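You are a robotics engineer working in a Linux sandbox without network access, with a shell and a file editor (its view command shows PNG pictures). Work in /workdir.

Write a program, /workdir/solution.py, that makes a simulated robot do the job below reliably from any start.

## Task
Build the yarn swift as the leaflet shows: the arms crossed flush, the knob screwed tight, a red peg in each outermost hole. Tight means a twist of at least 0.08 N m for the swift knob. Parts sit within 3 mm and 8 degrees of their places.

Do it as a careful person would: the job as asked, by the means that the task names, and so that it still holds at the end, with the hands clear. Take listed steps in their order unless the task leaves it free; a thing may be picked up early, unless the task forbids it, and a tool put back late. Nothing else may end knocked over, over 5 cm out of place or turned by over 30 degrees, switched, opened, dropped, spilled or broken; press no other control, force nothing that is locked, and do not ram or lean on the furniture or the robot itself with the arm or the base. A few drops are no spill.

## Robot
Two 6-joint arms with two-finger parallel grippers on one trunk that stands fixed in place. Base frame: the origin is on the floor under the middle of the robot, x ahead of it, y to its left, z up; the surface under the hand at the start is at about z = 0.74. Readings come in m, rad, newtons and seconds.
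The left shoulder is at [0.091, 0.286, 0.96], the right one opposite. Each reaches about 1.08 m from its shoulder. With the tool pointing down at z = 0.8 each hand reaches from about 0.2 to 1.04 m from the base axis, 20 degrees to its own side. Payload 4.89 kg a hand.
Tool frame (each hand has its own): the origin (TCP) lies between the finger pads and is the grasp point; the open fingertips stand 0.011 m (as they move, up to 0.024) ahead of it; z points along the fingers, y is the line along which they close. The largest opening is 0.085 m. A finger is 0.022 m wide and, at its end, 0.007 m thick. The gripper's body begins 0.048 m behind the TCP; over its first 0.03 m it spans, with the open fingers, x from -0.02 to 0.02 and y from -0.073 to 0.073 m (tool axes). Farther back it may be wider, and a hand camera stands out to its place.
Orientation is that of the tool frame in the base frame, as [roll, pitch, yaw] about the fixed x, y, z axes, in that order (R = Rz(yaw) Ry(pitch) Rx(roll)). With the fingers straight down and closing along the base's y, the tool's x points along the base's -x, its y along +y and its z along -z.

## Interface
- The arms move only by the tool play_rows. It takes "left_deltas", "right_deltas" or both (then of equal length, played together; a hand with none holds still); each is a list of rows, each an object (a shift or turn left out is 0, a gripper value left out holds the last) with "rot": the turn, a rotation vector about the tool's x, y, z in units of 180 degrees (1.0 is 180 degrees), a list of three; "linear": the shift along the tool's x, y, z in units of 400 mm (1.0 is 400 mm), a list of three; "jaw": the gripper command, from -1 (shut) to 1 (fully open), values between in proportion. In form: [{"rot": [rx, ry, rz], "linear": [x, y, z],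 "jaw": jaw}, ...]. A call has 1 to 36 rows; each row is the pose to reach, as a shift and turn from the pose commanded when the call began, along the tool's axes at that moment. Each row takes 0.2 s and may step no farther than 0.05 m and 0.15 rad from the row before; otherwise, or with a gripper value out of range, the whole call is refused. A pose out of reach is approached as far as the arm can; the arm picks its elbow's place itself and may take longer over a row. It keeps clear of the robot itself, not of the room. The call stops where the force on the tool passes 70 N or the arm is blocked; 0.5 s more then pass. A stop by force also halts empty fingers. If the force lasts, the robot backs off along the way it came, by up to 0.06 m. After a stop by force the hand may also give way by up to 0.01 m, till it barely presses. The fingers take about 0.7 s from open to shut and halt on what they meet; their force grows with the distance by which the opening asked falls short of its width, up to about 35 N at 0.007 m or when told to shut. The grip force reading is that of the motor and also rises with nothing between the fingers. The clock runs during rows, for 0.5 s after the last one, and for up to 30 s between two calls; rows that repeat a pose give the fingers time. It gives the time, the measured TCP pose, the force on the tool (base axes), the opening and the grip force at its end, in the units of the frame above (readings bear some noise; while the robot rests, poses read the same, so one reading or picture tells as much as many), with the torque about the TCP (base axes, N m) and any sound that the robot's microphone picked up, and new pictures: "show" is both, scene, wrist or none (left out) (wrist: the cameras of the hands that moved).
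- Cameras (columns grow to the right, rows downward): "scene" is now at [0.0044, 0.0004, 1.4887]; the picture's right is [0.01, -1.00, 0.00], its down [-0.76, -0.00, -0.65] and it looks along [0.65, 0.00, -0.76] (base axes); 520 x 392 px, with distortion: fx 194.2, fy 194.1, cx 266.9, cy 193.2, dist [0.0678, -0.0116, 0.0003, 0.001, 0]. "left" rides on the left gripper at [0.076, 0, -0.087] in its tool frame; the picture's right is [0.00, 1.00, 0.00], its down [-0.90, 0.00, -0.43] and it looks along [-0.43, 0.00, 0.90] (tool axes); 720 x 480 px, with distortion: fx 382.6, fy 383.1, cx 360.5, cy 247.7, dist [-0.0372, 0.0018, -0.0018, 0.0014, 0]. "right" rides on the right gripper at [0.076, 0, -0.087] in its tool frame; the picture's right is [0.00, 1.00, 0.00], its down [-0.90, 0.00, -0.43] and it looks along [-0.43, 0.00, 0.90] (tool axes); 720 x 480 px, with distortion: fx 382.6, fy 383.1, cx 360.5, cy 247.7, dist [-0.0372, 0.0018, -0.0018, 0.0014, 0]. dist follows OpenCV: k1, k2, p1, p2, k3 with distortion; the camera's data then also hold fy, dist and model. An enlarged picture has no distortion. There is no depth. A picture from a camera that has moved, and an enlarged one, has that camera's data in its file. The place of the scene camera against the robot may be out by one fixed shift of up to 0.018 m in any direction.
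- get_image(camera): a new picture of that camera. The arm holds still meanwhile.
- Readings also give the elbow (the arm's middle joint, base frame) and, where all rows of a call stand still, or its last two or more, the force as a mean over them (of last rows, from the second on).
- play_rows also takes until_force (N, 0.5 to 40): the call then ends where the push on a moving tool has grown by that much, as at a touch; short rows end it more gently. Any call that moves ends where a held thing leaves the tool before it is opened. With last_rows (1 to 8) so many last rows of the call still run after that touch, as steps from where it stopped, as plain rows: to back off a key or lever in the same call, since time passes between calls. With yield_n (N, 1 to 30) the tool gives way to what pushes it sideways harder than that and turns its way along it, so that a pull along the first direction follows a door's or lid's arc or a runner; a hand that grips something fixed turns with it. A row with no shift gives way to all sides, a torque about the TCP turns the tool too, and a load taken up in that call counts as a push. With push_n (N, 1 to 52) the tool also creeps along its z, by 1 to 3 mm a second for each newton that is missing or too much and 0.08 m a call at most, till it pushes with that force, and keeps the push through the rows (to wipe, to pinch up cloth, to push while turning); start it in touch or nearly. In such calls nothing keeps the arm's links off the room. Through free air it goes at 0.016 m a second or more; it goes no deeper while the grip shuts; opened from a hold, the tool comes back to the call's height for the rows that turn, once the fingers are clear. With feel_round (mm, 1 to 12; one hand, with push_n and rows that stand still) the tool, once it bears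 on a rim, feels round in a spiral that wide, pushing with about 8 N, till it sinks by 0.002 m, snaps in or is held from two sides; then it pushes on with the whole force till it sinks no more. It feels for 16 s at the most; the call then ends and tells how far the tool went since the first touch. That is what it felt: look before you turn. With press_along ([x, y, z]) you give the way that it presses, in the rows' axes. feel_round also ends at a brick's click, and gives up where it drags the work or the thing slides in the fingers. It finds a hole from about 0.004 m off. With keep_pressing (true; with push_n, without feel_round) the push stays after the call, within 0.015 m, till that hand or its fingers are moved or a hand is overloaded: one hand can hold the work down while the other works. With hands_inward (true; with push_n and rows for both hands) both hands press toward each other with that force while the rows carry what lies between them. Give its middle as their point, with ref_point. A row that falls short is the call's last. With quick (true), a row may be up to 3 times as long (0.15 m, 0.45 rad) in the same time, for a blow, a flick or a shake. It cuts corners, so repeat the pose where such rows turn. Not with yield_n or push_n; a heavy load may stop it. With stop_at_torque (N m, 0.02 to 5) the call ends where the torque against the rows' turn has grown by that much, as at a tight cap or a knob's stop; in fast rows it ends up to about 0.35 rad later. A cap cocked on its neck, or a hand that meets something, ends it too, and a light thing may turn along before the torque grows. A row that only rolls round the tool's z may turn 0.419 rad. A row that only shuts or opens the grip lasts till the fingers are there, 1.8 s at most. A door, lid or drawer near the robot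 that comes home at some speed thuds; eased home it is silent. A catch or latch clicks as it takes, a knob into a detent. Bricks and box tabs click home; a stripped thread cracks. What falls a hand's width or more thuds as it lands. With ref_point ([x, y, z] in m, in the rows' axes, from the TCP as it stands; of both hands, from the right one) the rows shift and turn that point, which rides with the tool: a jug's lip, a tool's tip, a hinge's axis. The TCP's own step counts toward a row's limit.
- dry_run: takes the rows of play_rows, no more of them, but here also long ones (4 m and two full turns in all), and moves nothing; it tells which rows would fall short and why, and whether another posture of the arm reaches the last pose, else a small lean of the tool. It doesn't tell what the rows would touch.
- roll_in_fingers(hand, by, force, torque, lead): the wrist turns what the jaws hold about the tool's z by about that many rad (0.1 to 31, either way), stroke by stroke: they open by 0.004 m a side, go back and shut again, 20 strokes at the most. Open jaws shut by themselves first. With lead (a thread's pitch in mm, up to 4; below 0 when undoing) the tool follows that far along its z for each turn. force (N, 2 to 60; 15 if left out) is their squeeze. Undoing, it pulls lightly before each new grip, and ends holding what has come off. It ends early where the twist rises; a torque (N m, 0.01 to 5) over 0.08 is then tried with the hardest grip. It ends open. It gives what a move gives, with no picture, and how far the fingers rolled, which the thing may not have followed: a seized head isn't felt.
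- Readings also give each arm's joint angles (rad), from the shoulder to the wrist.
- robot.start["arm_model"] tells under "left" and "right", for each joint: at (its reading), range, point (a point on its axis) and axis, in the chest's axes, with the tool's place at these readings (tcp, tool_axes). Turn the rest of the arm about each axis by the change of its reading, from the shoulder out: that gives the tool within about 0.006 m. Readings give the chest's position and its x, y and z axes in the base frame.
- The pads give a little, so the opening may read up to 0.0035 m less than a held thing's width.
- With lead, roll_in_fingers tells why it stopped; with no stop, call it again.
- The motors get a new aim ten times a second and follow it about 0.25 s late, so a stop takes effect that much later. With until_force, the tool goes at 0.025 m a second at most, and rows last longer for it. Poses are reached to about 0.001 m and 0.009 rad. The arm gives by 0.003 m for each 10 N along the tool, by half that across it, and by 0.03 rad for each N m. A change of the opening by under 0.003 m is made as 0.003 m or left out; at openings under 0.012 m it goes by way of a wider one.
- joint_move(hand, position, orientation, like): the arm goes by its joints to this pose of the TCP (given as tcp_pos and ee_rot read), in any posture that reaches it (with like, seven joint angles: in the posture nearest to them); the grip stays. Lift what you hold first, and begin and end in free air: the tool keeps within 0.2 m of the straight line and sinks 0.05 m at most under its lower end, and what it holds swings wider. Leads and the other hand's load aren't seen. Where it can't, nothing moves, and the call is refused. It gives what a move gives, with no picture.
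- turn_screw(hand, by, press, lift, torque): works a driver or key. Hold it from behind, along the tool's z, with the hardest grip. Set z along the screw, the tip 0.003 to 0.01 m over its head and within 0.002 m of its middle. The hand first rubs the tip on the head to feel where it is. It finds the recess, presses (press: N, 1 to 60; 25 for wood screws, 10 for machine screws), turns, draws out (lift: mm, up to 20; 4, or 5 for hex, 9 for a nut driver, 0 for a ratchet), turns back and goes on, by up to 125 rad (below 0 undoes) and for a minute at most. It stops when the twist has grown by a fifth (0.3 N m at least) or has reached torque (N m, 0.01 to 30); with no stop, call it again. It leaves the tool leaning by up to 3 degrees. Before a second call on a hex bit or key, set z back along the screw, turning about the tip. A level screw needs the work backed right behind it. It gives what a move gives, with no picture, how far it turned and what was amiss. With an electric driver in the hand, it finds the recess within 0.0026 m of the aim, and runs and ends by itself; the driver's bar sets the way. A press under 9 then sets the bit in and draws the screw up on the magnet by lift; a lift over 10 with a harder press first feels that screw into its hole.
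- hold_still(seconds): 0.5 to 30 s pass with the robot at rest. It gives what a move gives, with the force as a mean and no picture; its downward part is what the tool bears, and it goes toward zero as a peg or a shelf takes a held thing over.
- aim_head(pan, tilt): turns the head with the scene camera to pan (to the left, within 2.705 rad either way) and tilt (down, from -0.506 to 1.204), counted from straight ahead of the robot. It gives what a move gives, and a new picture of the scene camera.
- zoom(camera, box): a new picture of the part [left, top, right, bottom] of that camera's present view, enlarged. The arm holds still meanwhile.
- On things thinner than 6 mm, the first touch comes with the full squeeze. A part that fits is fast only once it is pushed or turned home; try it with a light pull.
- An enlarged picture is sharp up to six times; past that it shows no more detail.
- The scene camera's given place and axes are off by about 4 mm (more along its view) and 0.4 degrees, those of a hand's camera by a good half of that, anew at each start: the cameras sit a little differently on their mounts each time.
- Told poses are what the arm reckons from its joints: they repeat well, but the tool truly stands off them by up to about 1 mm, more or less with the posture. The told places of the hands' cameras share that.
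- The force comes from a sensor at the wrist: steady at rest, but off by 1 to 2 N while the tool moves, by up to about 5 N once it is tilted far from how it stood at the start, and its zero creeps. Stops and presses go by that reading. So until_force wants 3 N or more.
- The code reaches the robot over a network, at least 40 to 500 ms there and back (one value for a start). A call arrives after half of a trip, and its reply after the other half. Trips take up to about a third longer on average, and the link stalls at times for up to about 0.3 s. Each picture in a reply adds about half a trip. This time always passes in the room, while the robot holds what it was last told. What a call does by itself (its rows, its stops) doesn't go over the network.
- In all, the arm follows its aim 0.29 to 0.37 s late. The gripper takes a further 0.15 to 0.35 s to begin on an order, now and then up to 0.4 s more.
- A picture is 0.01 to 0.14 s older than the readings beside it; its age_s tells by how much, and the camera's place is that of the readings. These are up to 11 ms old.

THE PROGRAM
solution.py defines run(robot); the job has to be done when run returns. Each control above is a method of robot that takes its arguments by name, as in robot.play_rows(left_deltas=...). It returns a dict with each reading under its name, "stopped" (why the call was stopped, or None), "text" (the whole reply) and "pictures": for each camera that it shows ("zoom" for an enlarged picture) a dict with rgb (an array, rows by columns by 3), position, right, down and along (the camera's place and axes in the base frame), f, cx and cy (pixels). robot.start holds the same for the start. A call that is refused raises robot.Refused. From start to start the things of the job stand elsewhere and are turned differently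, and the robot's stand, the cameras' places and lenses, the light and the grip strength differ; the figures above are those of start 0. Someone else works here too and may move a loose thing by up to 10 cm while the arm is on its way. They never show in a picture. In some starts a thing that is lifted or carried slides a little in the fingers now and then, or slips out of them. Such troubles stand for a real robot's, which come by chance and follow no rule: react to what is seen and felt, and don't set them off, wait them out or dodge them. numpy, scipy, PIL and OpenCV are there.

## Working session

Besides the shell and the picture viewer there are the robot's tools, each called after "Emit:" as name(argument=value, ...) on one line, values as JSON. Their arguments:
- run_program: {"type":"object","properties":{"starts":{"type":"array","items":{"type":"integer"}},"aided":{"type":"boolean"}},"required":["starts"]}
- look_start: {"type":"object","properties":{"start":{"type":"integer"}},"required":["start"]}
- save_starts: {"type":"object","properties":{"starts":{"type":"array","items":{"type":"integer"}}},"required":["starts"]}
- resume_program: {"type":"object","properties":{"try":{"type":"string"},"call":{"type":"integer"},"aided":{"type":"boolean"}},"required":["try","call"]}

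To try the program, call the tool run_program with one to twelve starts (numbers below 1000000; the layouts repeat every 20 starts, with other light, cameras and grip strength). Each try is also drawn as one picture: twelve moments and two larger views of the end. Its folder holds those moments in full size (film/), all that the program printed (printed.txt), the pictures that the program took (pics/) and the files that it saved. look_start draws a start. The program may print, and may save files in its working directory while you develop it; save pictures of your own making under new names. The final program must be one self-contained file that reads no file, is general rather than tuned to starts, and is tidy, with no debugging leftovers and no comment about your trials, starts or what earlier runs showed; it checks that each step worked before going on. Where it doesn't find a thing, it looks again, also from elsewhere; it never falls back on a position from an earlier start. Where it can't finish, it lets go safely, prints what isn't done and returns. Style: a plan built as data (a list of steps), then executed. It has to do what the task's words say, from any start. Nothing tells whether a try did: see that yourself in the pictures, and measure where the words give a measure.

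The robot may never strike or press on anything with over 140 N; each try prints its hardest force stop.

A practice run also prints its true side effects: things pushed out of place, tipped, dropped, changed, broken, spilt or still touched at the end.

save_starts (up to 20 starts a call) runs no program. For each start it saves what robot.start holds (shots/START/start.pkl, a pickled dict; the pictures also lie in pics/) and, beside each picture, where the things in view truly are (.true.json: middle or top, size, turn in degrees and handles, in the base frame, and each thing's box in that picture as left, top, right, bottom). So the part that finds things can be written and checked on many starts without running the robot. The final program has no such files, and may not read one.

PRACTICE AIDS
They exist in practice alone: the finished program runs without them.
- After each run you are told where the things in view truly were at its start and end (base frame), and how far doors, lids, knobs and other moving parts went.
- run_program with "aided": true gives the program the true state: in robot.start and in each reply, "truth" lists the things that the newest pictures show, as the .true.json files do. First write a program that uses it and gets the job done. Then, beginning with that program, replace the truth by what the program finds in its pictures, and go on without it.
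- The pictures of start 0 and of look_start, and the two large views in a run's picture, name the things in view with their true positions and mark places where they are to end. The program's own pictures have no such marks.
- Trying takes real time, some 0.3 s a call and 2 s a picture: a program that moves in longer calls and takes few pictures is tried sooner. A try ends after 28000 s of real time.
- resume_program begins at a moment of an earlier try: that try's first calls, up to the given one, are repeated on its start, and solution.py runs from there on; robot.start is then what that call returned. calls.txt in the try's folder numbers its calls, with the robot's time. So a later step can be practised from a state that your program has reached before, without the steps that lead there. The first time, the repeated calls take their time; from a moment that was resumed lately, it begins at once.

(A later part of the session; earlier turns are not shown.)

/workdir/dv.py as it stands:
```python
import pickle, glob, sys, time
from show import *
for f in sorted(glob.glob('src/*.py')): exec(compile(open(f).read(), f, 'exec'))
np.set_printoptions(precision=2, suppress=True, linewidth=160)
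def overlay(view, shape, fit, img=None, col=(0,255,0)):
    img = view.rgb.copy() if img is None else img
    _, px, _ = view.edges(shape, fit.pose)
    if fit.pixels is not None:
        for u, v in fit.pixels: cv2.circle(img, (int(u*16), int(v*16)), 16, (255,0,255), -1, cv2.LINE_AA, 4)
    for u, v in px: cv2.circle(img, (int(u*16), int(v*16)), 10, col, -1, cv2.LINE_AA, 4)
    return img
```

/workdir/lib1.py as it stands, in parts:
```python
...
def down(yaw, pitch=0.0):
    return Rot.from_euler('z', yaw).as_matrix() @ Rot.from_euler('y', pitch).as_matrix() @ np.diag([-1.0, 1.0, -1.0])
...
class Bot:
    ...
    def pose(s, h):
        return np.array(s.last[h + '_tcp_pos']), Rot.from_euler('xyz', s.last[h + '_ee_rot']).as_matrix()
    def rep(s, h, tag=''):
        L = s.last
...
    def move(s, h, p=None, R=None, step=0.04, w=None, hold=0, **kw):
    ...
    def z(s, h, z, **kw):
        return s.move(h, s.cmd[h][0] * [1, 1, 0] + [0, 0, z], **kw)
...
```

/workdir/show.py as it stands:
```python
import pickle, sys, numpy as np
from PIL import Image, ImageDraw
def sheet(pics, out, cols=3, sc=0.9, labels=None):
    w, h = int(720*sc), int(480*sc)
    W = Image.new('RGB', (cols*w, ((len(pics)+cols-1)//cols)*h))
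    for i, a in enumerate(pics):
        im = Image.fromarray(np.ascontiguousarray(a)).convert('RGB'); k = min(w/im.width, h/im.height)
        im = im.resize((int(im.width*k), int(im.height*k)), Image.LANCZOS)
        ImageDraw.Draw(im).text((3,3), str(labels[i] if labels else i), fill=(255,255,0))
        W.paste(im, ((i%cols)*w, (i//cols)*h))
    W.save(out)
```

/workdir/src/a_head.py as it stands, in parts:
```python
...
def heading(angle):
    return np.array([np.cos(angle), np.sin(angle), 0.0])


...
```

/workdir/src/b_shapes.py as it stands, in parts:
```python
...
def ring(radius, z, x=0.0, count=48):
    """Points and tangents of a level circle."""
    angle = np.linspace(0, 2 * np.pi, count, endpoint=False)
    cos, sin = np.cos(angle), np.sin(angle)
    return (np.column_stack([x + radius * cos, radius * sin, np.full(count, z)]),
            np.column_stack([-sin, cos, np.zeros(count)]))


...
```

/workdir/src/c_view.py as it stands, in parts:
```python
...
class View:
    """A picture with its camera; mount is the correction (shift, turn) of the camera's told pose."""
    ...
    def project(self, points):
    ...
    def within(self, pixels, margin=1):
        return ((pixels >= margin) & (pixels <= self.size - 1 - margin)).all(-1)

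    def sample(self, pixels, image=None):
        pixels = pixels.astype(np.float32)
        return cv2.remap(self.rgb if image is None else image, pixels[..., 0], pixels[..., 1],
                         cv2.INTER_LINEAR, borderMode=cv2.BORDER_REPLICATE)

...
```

View /workdir/pics/a.png

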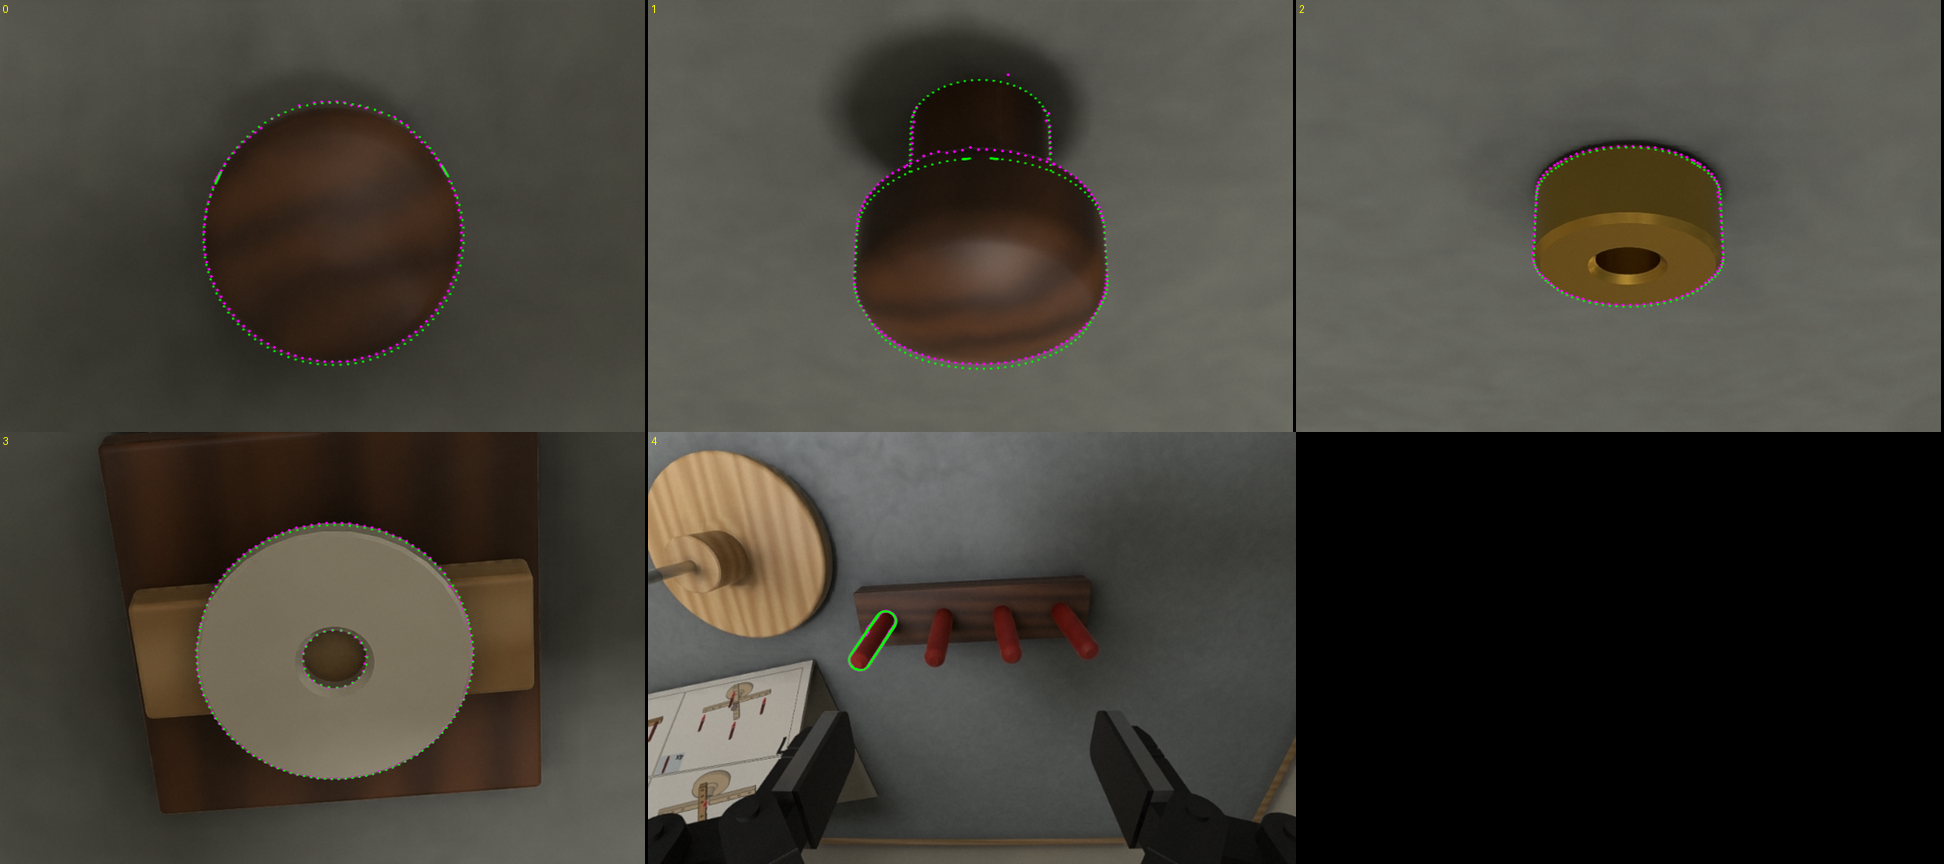

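```bash
cd /workdir; cat > t4.py <<'EOF'
from dv import *
import json, collections
S=collections.defaultdict(list)
def add(pic,things,cam):
    v=View(pic); 
    X,Y=np.meshgrid(np.arange(.3,.75,.01),np.arange(-.55,.55,.01)); P=np.dstack([X,Y,0*X+.74]); px=v.project(P); ok=v.within(px)
    if ok.sum()<200: return
    c=np.log(v.sample(px).astype(float)+4)[ok]; f=lambda c:np.stack([c[...,1],c[...,0]-c[...,1],c[...,1]-c[...,2]],-1)
    ref=np.median(f(c),0); S[cam+' table'].append(f(c)[::20]-ref); S[cam+' ref'].append(ref[None])
    for t in things:
        n=t['name'].split()[-1]; c=np.array(t['centre']); a=np.radians(t['yaw'])
        pts={'foot':lambda:c*[1,1,0]+ring(.06,.761)[0],'arm':lambda:c+[0,0,.008]+np.outer([-.15,-.11,-.06,-.04,.04,.06,.11,.15],heading(a)),'peg':lambda:c+np.outer(np.linspace(-.02,.04,8),UP),
             'collar':lambda:c+ring(.0085,.006)[0],'knob':lambda:c+ring(.008,.012)[0],'washer':lambda:c+ring(.012,.002)[0],'block':lambda:c+[-.018,0,.012]+np.outer(np.linspace(-.04,.04,8),heading(a)),
             'leaflet':lambda:c*[1,1,0]+[0,0,.76]+heading(a+np.pi/2)*-.085+np.outer(np.linspace(-.2,.2,20),heading(a))}.get(n)
        if not pts: continue
        px=v.project(pts()); 
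        if v.within(px,5).all() and (cam=='scene' or px[:,1].max()<290 or abs(px[:,0]-360).max()<100): S[cam+' '+n].append(f(np.log(v.sample(px[None])[0].astype(float)+4))-ref)
for i in range(20):
    s=pickle.load(open(f'shots/{i}/start.pkl','rb'))
    for cam in ('left','right'):
        try: add(s['pictures'][cam],json.load(open(f'shots/{i}/pics/000_{cam}.true.json'))['things'],'hand')
        except FileNotFoundError: add(s['pictures'][cam],[],'hand')
    add(s['pictures']['scene'],[],'scene')
for s in (20,23,27):
    for d in pickle.load(open(f'runs/011_start{s}/data.pkl','rb')):
        if 'hover' in d['tag']: add(d['pic'],sum(d['truth'].values(),[]),'hand')
for k in sorted(S):
    a=np.vstack(S[k]); m=np.array([np.median(x,0) for x in S[k]])
    print(k.ljust(14),len(S[k]),*[f'{n} {np.percentile(a[:,j],[5,50,95])}' for j,n in enumerate('Lab')])
EOF
python3 t4.py
```

```text
hand arm       15 L [-0.17  0.27  0.47] a [0.19 0.23 0.28] b [0.26 0.31 0.38]
hand block     19 L [-1.15 -0.65 -0.26] a [0.17 0.31 0.69] b [0.01 0.13 0.33]
hand collar    19 L [-0.21 -0.01  0.58] a [0.06 0.27 0.3 ] b [0.36 0.88 1.  ]
hand foot      16 L [-0.15  0.26  0.49] a [0.18 0.23 0.28] b [0.24 0.32 0.39]
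hand knob      20 L [-0.89 -0.55 -0.19] a [0.2  0.31 0.38] b [0.05 0.18 0.28]
hand peg       73 L [-1.71 -1.35 -0.85] a [0.93 1.2  1.39] b [0.08 0.19 0.36]
hand ref       64 L [4.41 4.68 4.9 ] a [-0.05  0.    0.03] b [0.03 0.1  0.16]
hand table     64 L [-0.7  0.   0.3] a [-0.02  0.    0.29] b [-0.03 -0.    0.33]
hand washer    23 L [0.38 0.56 0.7 ] a [0.02 0.04 0.05] b [-0.01  0.02  0.06]
scene ref      20 L [4.51 4.71 4.82] a [-0.05 -0.01  0.05] b [0.03 0.12 0.16]
scene table    20 L [-0.41  0.    0.24] a [-0.02 -0.    0.24] b [-0.03 -0.    0.29]
```

```bash
cd /workdir
cat lib1.py > solution.py; cat >> solution.py <<'EOF'
def run(robot):
    b = Bot(robot)
    h = 'right'
    def tr():
        r = robot.get_image(camera='scene'); T = {t['name']: t for t in r['truth']}
        print('   ', [(n, T[n]['yaw'], T[n]['centre']) for n in ('swift foot', 'swift knob') if n in T])
    tr()
    b.last = robot.roll_in_fingers(hand=h, by=14, force=15, torque=0.05, lead=1.25); b.cmd[h] = b.pose(h); b.rep(h, 'roll'); tr()
    b.move(h, [0.646, 0.0485, 0.881], down(1.5)); b.move(h, w=0); b.last = robot.hold_still(seconds=1); b.rep(h, 'shut')
    for tq in (0.16, 0.16, 0.3, 0.5):
        rows = [dict(rot=[0, 0, 0])] * 4 + [dict(rot=[0, 0, 0.03 * k / np.pi]) for k in range(1, 30)]
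        b.last = robot.play_rows(right_deltas=rows, push_n=20, stop_at_torque=tq); b.rep(h, f'twist {tq}'); print(b.last['stopped'])
        b.last = robot.hold_still(seconds=1); b.rep(h, 'rest'); tr()
    b.cmd[h] = b.pose(h)
    b.move(h, w=0.06); b.z(h, 0.95); tr()
    b.z(h, 0.881); b.move(h, w=0); b.z(h, 0.9); b.rep(h, 'lifted'); b.move(h, [0.5, 0.0, 0.9], step=0.02); b.z(h, 0.87, until_force=4); b.move(h, w=0.06); b.z(h, 0.97)
EOF
```

```text
(no output)
```

Emit:
resume_program(try="runs/007_start1", call=85, aided=true)

```text
start 1: the program ran to its end; ended at 343 s after 28 calls; force stops 0; side effects: none; picture: runs/012_start1/film.png
truly, at the start (base frame, m): swift foot middle [0.645, 0.051, 0.797], turned -121.0 degrees; white glide washer middle [0.608, -0.11, 0.755], turned -89.0 degrees; swift arm middle [0.462, 0.326, 0.748], turned -98.0 degrees; swift arm middle [0.473, -0.261, 0.748], turned -97.0 degrees; red swift peg middle [0.608, 0.384, 0.799], turned -80.0 degrees; red swift peg middle [0.617, 0.335, 0.799], turned -80.0 degrees; red swift peg middle [0.626, 0.286, 0.799], turned -80.0 degrees; red swift peg middle [0.635, 0.236, 0.799], turned -80.0 degrees; brass collar middle [0.328, -0.138, 0.746], turned -145.0 degrees; swift knob middle [0.596, -0.323, 0.757], turned 72.0 degrees; washer rest middle [0.608, -0.11, 0.746], turned -89.0 degrees; peg block middle [0.621, 0.31, 0.752], turned -80.0 degrees; swift leaflet middle [0.863, 0.012, 0.873], turned -90.0 degrees
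truly, at the end (base frame, m): swift foot middle [0.498, 0.0, 0.797], turned -124.0 degrees; swift arm middle [0.498, -0.001, 0.822], turned -49.0 degrees; swift arm middle [0.498, -0.001, 0.822], turned -139.0 degrees; red swift peg middle [0.608, 0.384, 0.799], turned -80.0 degrees; red swift peg middle [0.617, 0.335, 0.799], turned -80.0 degrees; red swift peg middle [0.626, 0.286, 0.799], turned -80.0 degrees; red swift peg middle [0.635, 0.236, 0.799], turned -80.0 degrees; brass collar middle [0.498, 0.0, 0.836], turned -148.0 degrees; swift knob middle [0.498, 0.0, 0.86], turned 68.0 degrees; washer rest middle [0.608, -0.11, 0.746], turned -89.0 degrees; peg block middle [0.621, 0.31, 0.752], turned -80.0 degrees; swift leaflet middle [0.863, 0.012, 0.873], turned -90.0 degrees
.0 [0.6467, 0.049, 0.8763] [-3.138, 0.007, -2.115] F [0.7, 0.7, 1.2] T [-0.04, 0.05, -0.15] w 0.0333 39.7 stopped in row 21 (right hand): the torque grew by the amount asked; the commanded pose is []
stopped in row 21 (right hand): the torque grew by the amount asked; the commanded pose is now the measured one
rest 309.6 [0.6467, 0.049, 0.8763] [-3.138, 0.007, -2.114] F [0.0, 0.4, 0.2] T [-0.05, 0.04, -0.15] w 0.0333 40.1  []
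    [('swift foot', -124.0, [0.646, 0.049, 0.797]), ('swift knob', 69.0, [0.646, 0.049, 0.86])]
twist 0.16 311.8 [0.6467, 0.0493, 0.8753] [-3.137, 0.014, -2.147] F [-0.6, 0.3, 0.8] T [-0.04, 0.02, -0.14] w 0.0333 40.0 stopped in row 7 (right hand): the torque grew by the amount asked; the commanded pose is  []
stopped in row 7 (right hand): the torque grew by the amount asked; the commanded pose is now the measured one
rest 313.3 [0.6467, 0.0493, 0.8753] [-3.136, 0.014, -2.143] F [-0.3, 0.6, -0.1] T [-0.04, 0.01, -0.12] w 0.0333 40.2  []
    [('swift foot', -124.0, [0.646, 0.049, 0.797]), ('swift knob', 69.0, [0.646, 0.049, 0.86])]
twist 0.3 315.6 [0.6469, 0.0495, 0.8745] [-3.134, 0.023, -2.18] F [-0.6, 0.4, 0.7] T [-0.02, 0.03, -0.14] w 0.0333 40.0 stopped in row 7 (right hand): the torque grew by the amount asked; the commanded pose is  []
stopped in row 7 (right hand): the torque grew by the amount asked; the commanded pose is now the measured one
rest 317.1 [0.647, 0.0495, 0.8745] [-3.134, 0.023, -2.178] F [-0.4, 0.4, 0.5] T [-0.04, -0.03, 0.0] w 0.0333 39.4  []
    [('swift foot', -124.0, [0.646, 0.049, 0.797]), ('swift knob', 69.0, [0.646, 0.049, 0.86])]
twist 0.5 327.4 [0.6491, 0.0494, 0.8588] [3.133, 0.026, -3.038] F [1.4, -4.3, 18.5] T [-0.04, 0.03, 0.37] w 0.0333 39.9  []
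None
rest 329.0 [0.6491, 0.0495, 0.8588] [3.133, 0.026, -3.042] F [1.3, -3.9, 18.6] T [-0.04, 0.02, 0.3] w 0.0333 39.4  []
    [('swift foot', -124.0, [0.646, 0.049, 0.797]), ('swift knob', 68.0, [0.646, 0.049, 0.86])]
resync 332.5 [0.6485, 0.0497, 0.9396] [3.131, 0.021, -3.049] F [-0.6, 0.3, -0.4] T [-0.05, -0.07, -0.02] w 0.0605 0.1  []
    [('swift foot', -124.0, [0.646, 0.049, 0.797]), ('swift knob', 68.0, [0.646, 0.049, 0.86])]
lifted 336.5 [0.6482, 0.05, 0.9004] [3.133, 0.021, -3.051] F [-0.2, -0.1, -6.6] T [0.04, 0.0, 0.0] w 0.0336 39.5  []
resync 340.6 [0.5006, -0.0003, 0.8817] [3.131, 0.021, -3.051] F [0.2, 0.4, -5.5] T [-0.02, -0.01, -0.01] w 0.0336 39.5 stopped in row 1 (right hand): the force on the tool changed by as much as was asked; the  []
```

```bash
cd /workdir && ls -la . src runs && cat src/a_head.py src/b_shapes.py
```

```text
.:
total 88
drwxr-xr-x  7 agent agent 4096 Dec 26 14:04 .
drwxr-xr-x 22 root  root  4096 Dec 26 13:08 ..
-rw-r--r--  1 agent agent  587 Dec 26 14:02 dv.py
-rw-r--r--  1 agent agent 2066 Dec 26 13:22 geo0.py
-rw-r--r--  1 agent agent 1396 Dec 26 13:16 lib0.py
-rw-r--r--  1 agent agent 2725 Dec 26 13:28 lib1.py
-rw-r--r--  1 agent agent  587 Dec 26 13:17 mont.py
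-rw-r--r--  1 agent agent  537 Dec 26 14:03 mounts.pkl
-rw-r--r--  1 agent agent 1031 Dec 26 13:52 o0.py
drwxr-xr-x  2 agent agent 4096 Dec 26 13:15 pics
drwxr-xr-x 16 agent agent 4096 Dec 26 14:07 runs
drwxr-xr-x 22 agent agent 4096 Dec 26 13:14 shots
-rw-r--r--  1 agent agent  581 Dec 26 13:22 show.py
-rw-r--r--  1 agent agent 3816 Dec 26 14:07 solution.py
drwxr-xr-x  2 agent agent 4096 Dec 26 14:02 src
drwxr-xr-x  3 agent agent 4096 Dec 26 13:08 start0
-rw-r--r--  1 agent agent 1813 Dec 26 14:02 t1.py
-rw-r--r--  1 agent agent 2384 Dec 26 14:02 t2.py
-rw-r--r--  1 agent agent 2866 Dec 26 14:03 t2b.py
-rw-r--r--  1 agent agent 3523 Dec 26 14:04 t3.py
-rw-r--r--  1 agent agent 2038 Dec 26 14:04 t4.py

runs:
total 64
drwxr-xr-x 16 agent agent 4096 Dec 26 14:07 .
drwxr-xr-x  7 agent agent 4096 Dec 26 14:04 ..
drwxr-xr-x  4 agent agent 4096 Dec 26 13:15 002_start0
drwxr-xr-x  3 agent agent 4096 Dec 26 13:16 003_start3
drwxr-xr-x  4 agent agent 4096 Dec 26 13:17 004_start1
drwxr-xr-x  4 agent agent 4096 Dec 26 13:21 005_start1
drwxr-xr-x  4 agent agent 4096 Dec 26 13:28 006_start1
drwxr-xr-x  4 agent agent 4096 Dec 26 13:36 007_start1
drwxr-xr-x  4 agent agent 4096 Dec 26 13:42 008_start1
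drwxr-xr-x  4 agent agent 4096 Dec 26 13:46 009_start1
drwxr-xr-x  4 agent agent 4096 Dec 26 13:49 010_start1
drwxr-xr-x  4 agent agent 4096 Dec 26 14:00 011_start20
drwxr-xr-x  4 agent agent 4096 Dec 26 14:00 011_start23
drwxr-xr-x  4 agent agent 4096 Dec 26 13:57 011_start25
drwxr-xr-x  4 agent agent 4096 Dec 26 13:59 011_start27
drwxr-xr-x  4 agent agent 4096 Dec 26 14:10 012_start1

src:
total 28
drwxr-xr-x 2 agent agent 4096 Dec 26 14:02 .
drwxr-xr-x 7 agent agent 4096 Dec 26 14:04 ..
-rw-r--r-- 1 agent agent 2084 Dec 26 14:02 a_head.py
-rw-r--r-- 1 agent agent 5237 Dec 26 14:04 b_shapes.py
-rw-r--r-- 1 agent agent 8185 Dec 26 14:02 c_view.py
"""Builds the yarn swift: washer, both arms, collar and knob on the foot's spindle, then four pegs.

The head camera maps the table. Each hand's camera is calibrated on the foot and then measures
every part on the table, again in the fingers, and the place where it is to go. Lengths are in m.
"""
from dataclasses import dataclass

import cv2
import numpy as np
from scipy import ndimage
from scipy.optimize import least_squares
from scipy.spatial.transform import Rotation

TABLE = 0.74
UP = np.array([0.0, 0.0, 1.0])


class Trouble(Exception):
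    """A step did not work out; it may be tried again."""


# ---------------------------------------------------------------- poses (4 x 4 matrices)

def pose(position=(0, 0, 0), rotation=np.eye(3)):
    result = np.eye(4)
    result[:3, :3], result[:3, 3] = rotation, position
    return result


def turn(vector):
    return Rotation.from_rotvec(vector).as_matrix()


def turn_between(a, b):
    """The rotation vector that takes pose a to pose b, in a's axes."""
    return Rotation.from_matrix(a[:3, :3].T @ b[:3, :3]).as_rotvec()


def upright(x, y, z, yaw=0.0):
    return pose((x, y, z), turn(yaw * UP))


def downward(position, yaw, pitch=0.0):
    """A tool pose with the fingers down. At yaw 0 the camera is on the robot's side."""
    return pose(position, turn(yaw * UP) @ turn((0, pitch, 0)) @ np.diag([-1.0, 1.0, -1.0]))


def shifted(frame, shift):
    return pose(frame[:3, 3] + shift, frame[:3, :3])


def at_height(frame, z):
    return shifted(frame, (z - frame[2, 3]) * UP)


def apply(frame, points):
    return np.asarray(points) @ frame[:3, :3].T + frame[:3, 3]


def inverse(frame):
    return pose(-frame[:3, :3].T @ frame[:3, 3], frame[:3, :3].T)


def yaw_of(frame):
    return np.arctan2(-frame[0, 1], frame[1, 1])


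def wrap(angle, period=2 * np.pi):
    return (angle + period / 2) % period - period / 2


def heading(angle):
    return np.array([np.cos(angle), np.sin(angle), 0.0])


def apart(a, b):
    """The distance of two poses, seen from above."""
    return np.linalg.norm(a[:2, 3] - b[:2, 3])


# ---------------------------------------------------------------- shapes of the parts

def ring(radius, z, x=0.0, count=48):
    """Points and tangents of a level circle."""
    angle = np.linspace(0, 2 * np.pi, count, endpoint=False)
    cos, sin = np.cos(angle), np.sin(angle)
    return (np.column_stack([x + radius * cos, radius * sin, np.full(count, z)]),
            np.column_stack([-sin, cos, np.zeros(count)]))


def line(start, end, spacing):
    """Points and tangents of a straight edge."""
    start, end = np.array(start, float), np.array(end, float)
    length = np.linalg.norm(end - start)
    count = max(1, round(length / spacing))
    share = (np.arange(count)[:, None] + 0.5) / count
    return start + share * (end - start), np.tile((end - start) / length, (count, 1))


def joined(edges):
    return np.vstack([edge[0] for edge in edges]), np.vstack([edge[1] for edge in edges])


def block_points(low, high, spacing=0.006):
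    axes = [np.linspace(a, b, max(2, int((b - a) / spacing) + 1)) for a, b in zip(low, high)]
    return np.stack(np.meshgrid(*axes), -1).reshape(-1, 3)


class Turned:
    """A round part, given by its profile (radius, height in mm) and the rims on its top."""

    def __init__(self, profile, rims=(), spacing=0.001):
        profile = np.array(profile, float) / 1000
        self.profile = np.vstack([[0, profile[0, 1]], profile, [0, profile[-1, 1]]])
        self.rims = [ring(r / 1000, z / 1000, count=24) for r, z in rims]
        self.spacing = spacing
        self.radius, self.height = profile.max(0)

    def radius_at(self, z):
        return np.interp(z, self.profile[:, 1], self.profile[:, 0], left=0, right=0)

    def outline(self, eye):
        """Points and tangents of the edges that show from eye, in the part's own axes."""
        start, step = self.profile[:-1], np.diff(self.profile, axis=0)
        outward = np.column_stack([step[:, 1], -step[:, 0]])
        offset = outward[:, 1] * (eye[2] - start[:, 1]) - outward[:, 0] * start[:, 0]
        reach, bearing = np.hypot(eye[0], eye[1]), np.arctan2(eye[1], eye[0])
        edges = []
        for face in range(1, len(start)):
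            (radius, z), end = start[face], self.profile[face + 1]
            points, tangents = ring(radius, z, count=max(12, int(2 * np.pi * radius / self.spacing)))
            toward = points[:, :2] @ eye[:2] / radius
            before, after = (outward[k, 0] * toward + offset[k] > 0 for k in (face - 1, face))
            edges.append((points[before != after], tangents[before != after]))
            if abs(offset[face]) < abs(outward[face, 0] * reach):
                half = np.arccos(-offset[face] / (outward[face, 0] * reach))
                for side in (heading(bearing - half), heading(bearing + half)):
                    edges.append(line(radius * side + z * UP, end[0] * side + end[1] * UP, self.spacing))
        points, tangents = joined(edges)
        sight = (eye - points) / np.linalg.norm(eye - points, axis=1, keepdims=True)
        ahead = points[:, None] + sight[:, None] * np.linspace(0.001, 0.06, 40)[:, None]
        inside = np.hypot(ahead[..., 0], ahead[..., 1]) < self.radius_at(ahead[..., 2]) - 0.0001
        shown = ~inside.any(1)
        return joined([(points[shown], tangents[shown])] + self.rims)

    def body(self):
        heights = np.linspace(1e-5, self.height - 1e-5, int(self.height / 0.006) + 2)
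        return np.vstack([ring(r, z, count=max(8, int(r * 800)))[0]
                          for r, z in zip(self.radius_at(heights), heights)])


class Slat:
    """A swift arm, or the stretch of it between two distances from its middle."""
    length, width, height, notch, outer_hole = 0.38, 0.028, 0.016, 0.0286, 0.17

    def __init__(self, notch_up, start=-0.19, end=0.19, spacing=0.004, bore=True):
        side, half, top = self.width / 2, self.length / 2, self.height
        edges = [line((-half, y, top), (half, y, top), spacing) for y in (-side, side)]
        points, tangents = joined(edges)
        kept = np.abs(points[:, 0]) > self.notch / 2 + 0.003
        edges = [(points[kept], tangents[kept])]
        edges += [line((x, -side, top), (x, side, top), spacing) for x in (-half, half)]
        edges += [ring(0.00525, top, sign * x, 32) for x in (0.09, 0.13, self.outer_hole) for sign in (-1, 1)]
        if bore:
            edges.append(ring(0.00445, top / 2 if notch_up else top))
        points, tangents = joined(edges)
        kept = (points[:, 0] >= start) & (points[:, 0] <= end)
        self.edges = points[kept], tangents[kept]

    def outline(self, eye):
        return self.edges

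    def body(self):
        half = np.array([self.length / 2, self.width / 2, 0])
        return block_points(-half, half + self.height * UP, 0.008)


FOOT = Turned([(73.8, 0), (74.75, 1), (74.75, 17.8), (74.5, 19.1), (73.75, 20.2), (71.4, 21.2)], spacing=0.003)
THREAD = Turned([(4.05, 100.3), (4.05, 110.4), (2.9, 114)], spacing=0.0005)
WASHER = Turned([(18.5, 0), (19, 0.5), (19, 3.5), (18.5, 4)], rims=[(4.4, 3)])
COLLAR = Turned([(12, 0), (13, 1), (13, 11), (12, 12)])
KNOB = Turned([(10, 0), (10, 14), (17, 19), (17, 28), (15, 31.5), (10, 34)])
PEG = Turned([(3.8, 0), (5, 1.5), (5, 14.99), (8, 15), (8, 95), (4, 101)])
```

```bash
cd /workdir && cat src/c_view.py && cat dv.py lib1.py show.py
```

```text
# ---------------------------------------------------------------- pictures and edge fits

@dataclass
class Fit:
    """A shape's pose as found in a picture, and the share of its edges that were seen there."""
    pose: np.ndarray
    support: float
    points: np.ndarray = None
    pixels: np.ndarray = None
    normals: np.ndarray = None


class View:
    """A picture with its camera; mount is the correction (shift, turn) of the camera's told pose."""

    def __init__(self, picture, mount=np.zeros(6), hides=None):
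        self.rgb = picture["rgb"]
        axes = Rotation.from_matrix(np.column_stack([picture[k] for k in ("right", "down", "along")]))
        self.told = pose(picture["position"], axes.as_matrix())
        self.focal = np.array([picture["f"], picture.get("fy", picture["f"])])
        self.centre = np.array([picture["cx"], picture["cy"]])
        self.size = np.array(self.rgb.shape[1::-1])
        self.distortion = picture.get("dist")
        self.hides = hides or (lambda points, eye: np.zeros(len(points), bool))
        self.correct(mount)

    def correct(self, mount):
        self.camera = self.told @ pose(mount[:3], turn(mount[3:]))
        self.eye = self.camera[:3, 3]

    def project(self, points):
        local = (points - self.eye) @ self.camera[:3, :3]
        flat = np.clip(local[..., :2] / np.maximum(local[..., 2:], 1e-3), -2, 2)
        if self.distortion is not None:
            k1, k2, p1, p2, k3 = self.distortion
            x, y = flat[..., 0], flat[..., 1]
            r2 = x * x + y * y
            gain = 1 + r2 * (k1 + r2 * (k2 + r2 * k3))
            flat = np.stack([x * gain + 2 * p1 * x * y + p2 * (r2 + 2 * x * x),
                             y * gain + 2 * p2 * x * y + p1 * (r2 + 2 * y * y)], -1)
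        return flat * self.focal + self.centre

    def within(self, pixels, margin=1):
        return ((pixels >= margin) & (pixels <= self.size - 1 - margin)).all(-1)

    def sample(self, pixels, image=None):
        pixels = pixels.astype(np.float32)
        return cv2.remap(self.rgb if image is None else image, pixels[..., 0], pixels[..., 1],
                         cv2.INTER_LINEAR, borderMode=cv2.BORDER_REPLICATE)

    def pixels_per_metre(self, point):
        return self.focal[0] / np.linalg.norm(point - self.eye)

    def box_round(self, point, radius):
        """The part of the picture to enlarge, to see everything within radius of point."""
        half = self.size / self.size[1] * radius * self.pixels_per_metre(point)
        half = np.clip(half, self.size / 12, self.size / 2)
        middle = np.clip(self.project(point), half, self.size - half)
        return [int(round(v)) for v in (*(middle - half), *(middle + half))]

    def edges(self, shape, place):
        """The shape's edge points in sight (its own axes), their pixels and their normals there."""
        points, tangents = shape.outline(apply(inverse(place), self.eye))
        world = apply(place, points)
        pixels = self.project(world)
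        along = self.project(apply(place, points + 1e-4 * tangents)) - pixels
        normals = along[:, ::-1] * (1, -1) / (np.linalg.norm(along, axis=1, keepdims=True) + 1e-12)
        shown = self.within(pixels, 3) & ~self.hides(world, self.eye)
        return points[shown], pixels[shown], normals[shown]

    def smoothed(self, blur):
        return cv2.GaussianBlur(self.rgb.astype(np.float32), (0, 0), blur)

    def search(self, shape, places, grain):
        """The place, out of many about grain apart, where the shape's edges show best."""
        middle = places[len(places) // 2]
        points, _, normals = self.edges(shape, middle)
        if len(points) < 12:
            return middle
        points, normals = (a[::len(a) // 150 + 1] for a in (points, normals))
        blur = max(1.2, 0.4 * grain * self.pixels_per_metre(apply(middle, points.mean(0))))
        image = colour_contrast(self.smoothed(blur))
        places = np.array(places)
        pixels = self.project(np.einsum("kij,nj->kni", places[:, :3, :3], points) + places[:, None, :3, 3])
        across = [self.sample(pixels + k * blur * normals, image) for k in (-3, -1, 1, 3)]
        sharp = 1.5 * (across[2] - across[1]) - 0.5 * (across[3] - across[0])
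        strength = np.linalg.norm(sharp, axis=-1) * self.within(pixels)
        return places[np.argmax((strength / (strength + 0.1)).sum(1))]

    def match(self, shape, place, reach):
        """The sharpest edge within reach (pixels) of each of the shape's edge points."""
        points, pixels, normals = self.edges(shape, place)
        if len(points) < 12:
            return Fit(place, 0.0)
        steps = np.arange(-reach - 1.5, reach + 1.6, 0.5)
        colours = self.sample(pixels[:, None] + steps[:, None] * normals[:, None], self.smoothed(1.2))
        change = np.linalg.norm(colours[:, 4:] - colours[:, :-4], axis=-1)
        contrast = colour_contrast(colours)
        contrast = np.linalg.norm(contrast[:, 4:] - contrast[:, :-4], axis=-1)[:, 1:-1]
        before, here, after = change[:, :-2], change[:, 1:-1], change[:, 2:]
        peak = (here >= before) & (here > after) & (here > 2.5)
        steps = steps[3:-3]
        best = np.argmax(peak * contrast * (1 - 0.5 * (steps / reach) ** 2), axis=1)
        pick = np.arange(len(points)), best
        bend = np.maximum(2 * here[pick] - before[pick] - after[pick], 1e-6)
        offset = steps[best] + 0.25 * (after[pick] - before[pick]) / bend
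        found = peak[pick] & (contrast[pick] > 0.04)
        tolerance = max(1.2, 0.0003 * self.pixels_per_metre(apply(place, points.mean(0))))
        support = np.mean(found & (np.abs(offset) < tolerance))
        return Fit(place, support, points[found], (pixels + offset[:, None] * normals)[found], normals[found])

    def misfit(self, fit, place):
        return ((self.project(apply(place, fit.points)) - fit.pixels) * fit.normals).sum(1)

    def fit(self, shape, place, play, prior=None, axes=np.eye(3), reach=0.0015):
        """Refines a shape's pose. play is how far it may shift along and turn about axes from prior."""
        prior = place if prior is None else prior
        play = np.array(play, float)
        free = play > 0
        start = np.r_[axes.T @ (place[:3, 3] - prior[:3, 3]), axes.T @ prior[:3, :3] @ turn_between(prior, place)]
        values = start[free] / play[free]

        def placed(scaled):
            change = start.copy()
            change[free] = scaled * play[free]
            return pose(prior[:3, 3] + axes @ change[:3], turn(axes @ change[3:]) @ prior[:3, :3])

        widest = reach * self.pixels_per_metre(place[:3, 3])
        for share in (1, 0.6, 0.35, 0.25):
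            span = max(3, round(share * widest))
            seen = self.match(shape, place, span)
            if seen.points is None or len(seen.points) < 12:
                return Fit(place, 0.0)
            values = least_squares(
                lambda v: np.r_[softened(self.misfit(seen, placed(v)), span / 4) * 6 / np.sqrt(len(seen.points)), v],
                values, max_nfev=30).x
            place = placed(values)
        return self.match(shape, place, max(4, span))


def softened(errors, scale):
    """Residuals whose squares grow only slowly beyond scale, so that stray edges count little."""
    return np.sign(errors) * scale * np.sqrt(np.log1p((errors / scale) ** 2))


def colour_contrast(rgb):
    """Brightness, redness and yellowness on log scales; shade changes mostly the first."""
    red, green, blue = np.moveaxis(np.log(rgb.astype(np.float32) + 8), -1, 0)
    return np.stack([0.6 * green, 1.6 * (red - green), 1.6 * (green - blue)], -1)


def nearby(place, axes, ranges, grain, tilts=(0.0,)):
    """Poses on a grid round place: shifted along axes within ranges, tilted about the second axis."""
    steps = [np.arange(-round(r / grain), round(r / grain) + 1) * grain for r in ranges]
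    shifts = np.stack(np.meshgrid(*steps), -1).reshape(-1, 3) @ axes.T
    places = np.tile(place, (len(tilts), len(shifts), 1, 1))
    places[..., :3, 3] += shifts
    places[..., :3, :3] = np.array([turn(t * axes[:, 1]) @ place[:3, :3] for t in tilts])[:, None]
    return places.reshape(-1, 4, 4)


import pickle, glob, sys, time
from show import *
for f in sorted(glob.glob('src/*.py')): exec(compile(open(f).read(), f, 'exec'))
np.set_printoptions(precision=2, suppress=True, linewidth=160)
def overlay(view, shape, fit, img=None, col=(0,255,0)):
    img = view.rgb.copy() if img is None else img
    _, px, _ = view.edges(shape, fit.pose)
    if fit.pixels is not None:
        for u, v in fit.pixels: cv2.circle(img, (int(u*16), int(v*16)), 16, (255,0,255), -1, cv2.LINE_AA, 4)
    for u, v in px: cv2.circle(img, (int(u*16), int(v*16)), 10, col, -1, cv2.LINE_AA, 4)
    return img
import numpy as np, pickle
from scipy.spatial.transform import Rotation as Rot
np.set_printoptions(precision=4, suppress=True)
def down(yaw, pitch=0.0):
    return Rot.from_euler('z', yaw).as_matrix() @ Rot.from_euler('y', pitch).as_matrix() @ np.diag([-1.0, 1.0, -1.0])
def jawof(w): return float(np.clip(2 * w / 0.085 - 1, -1, 1))
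class Bot:
    def __init__(s, robot):
        s.r = robot; s.last = robot.start; s.log = []
        s.cmd = {h: s.pose(h) for h in ('left', 'right')}
    def pose(s, h):
        return np.array(s.last[h + '_tcp_pos']), Rot.from_euler('xyz', s.last[h + '_ee_rot']).as_matrix()
    def rep(s, h, tag=''):
        L = s.last
        extra = [l for l in L['text'].split('\n') if not l.startswith(('left', 'right', 'chest', 'head', 't:', 'stopped'))]
        print(tag, L['t'], L[h + '_tcp_pos'], L[h + '_ee_rot'], 'F', L[h + '_force'], 'T', L[h + '_wrist_torque'], 'w', L[h + '_width'], L[h + '_grip_force'], (L['stopped'] or '')[:90], extra)
    def move(s, h, p=None, R=None, step=0.04, w=None, hold=0, **kw):
        p0, R0 = s.cmd[h]
        R = R0 if R is None else R; p = p0 if p is None else np.array(p, float)
        d = R0.T @ (p - p0); rv = Rot.from_matrix(R0.T @ R).as_rotvec()
        n = max(1, int(np.ceil(max(np.linalg.norm(d) / step, np.linalg.norm(rv) / 0.13))))
        rows = [dict(linear=(d * k / n / 0.4).tolist(), rot=(rv * k / n / np.pi).tolist()) for k in range(1, n + 1)]
        if w is not None:
            for r in rows: r['jaw'] = jawof(w)
        rows += [rows[-1]] * hold
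        s.last = s.r.play_rows(**{h + '_deltas': rows}, **kw)
        s.cmd[h] = (p, R)
        pm, Rm = s.pose(h)
        if s.last['stopped'] or np.linalg.norm(pm - p) > 0.003 or Rot.from_matrix(Rm @ R.T).magnitude() > 0.02 or 'push_n' in kw:
            s.cmd[h] = (pm, Rm); s.rep(h, 'resync')
        return s.last
    def z(s, h, z, **kw):
        return s.move(h, s.cmd[h][0] * [1, 1, 0] + [0, 0, z], **kw)
    def shot(s, h, tag, pt=None, half=0.03):
        if pt is None:
            r = s.r.get_image(camera=h); pic = r['pictures'][h]
        else:
            p, R = s.pose(h)
            c = p + R @ [0.076, 0, -0.087]
            A = R @ np.array([[0, 1, 0], [-0.9027, 0, -0.4304], [-0.4304, 0, 0.9027]]).T
            q = A.T @ (pt - c); u = 360.5 + 382.6 * q[0] / q[2]; v = 247.7 + 382.6 * q[1] / q[2]
            hv = min(240, max(40, 382.6 * half / q[2])); hu = 1.5 * hv
            u = np.clip(u, hu, 720 - hu); v = np.clip(v, hv, 480 - hv)
            r = s.r.zoom(camera=h, box=[int(u - hu), int(v - hv), int(u + hu), int(v + hv)]); pic = r['pictures']['zoom']
        s.log.append((tag, h, pic, s.pose(h))); pickle.dump(s.log, open('log.pkl', 'wb'))
        return pic
import pickle, sys, numpy as np
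from PIL import Image, ImageDraw
def sheet(pics, out, cols=3, sc=0.9, labels=None):
    w, h = int(720*sc), int(480*sc)
    W = Image.new('RGB', (cols*w, ((len(pics)+cols-1)//cols)*h))
    for i, a in enumerate(pics):
        im = Image.fromarray(np.ascontiguousarray(a)).convert('RGB'); k = min(w/im.width, h/im.height)
        im = im.resize((int(im.width*k), int(im.height*k)), Image.LANCZOS)
        ImageDraw.Draw(im).text((3,3), str(labels[i] if labels else i), fill=(255,255,0))
        W.paste(im, ((i%cols)*w, (i//cols)*h))
    W.save(out)
```

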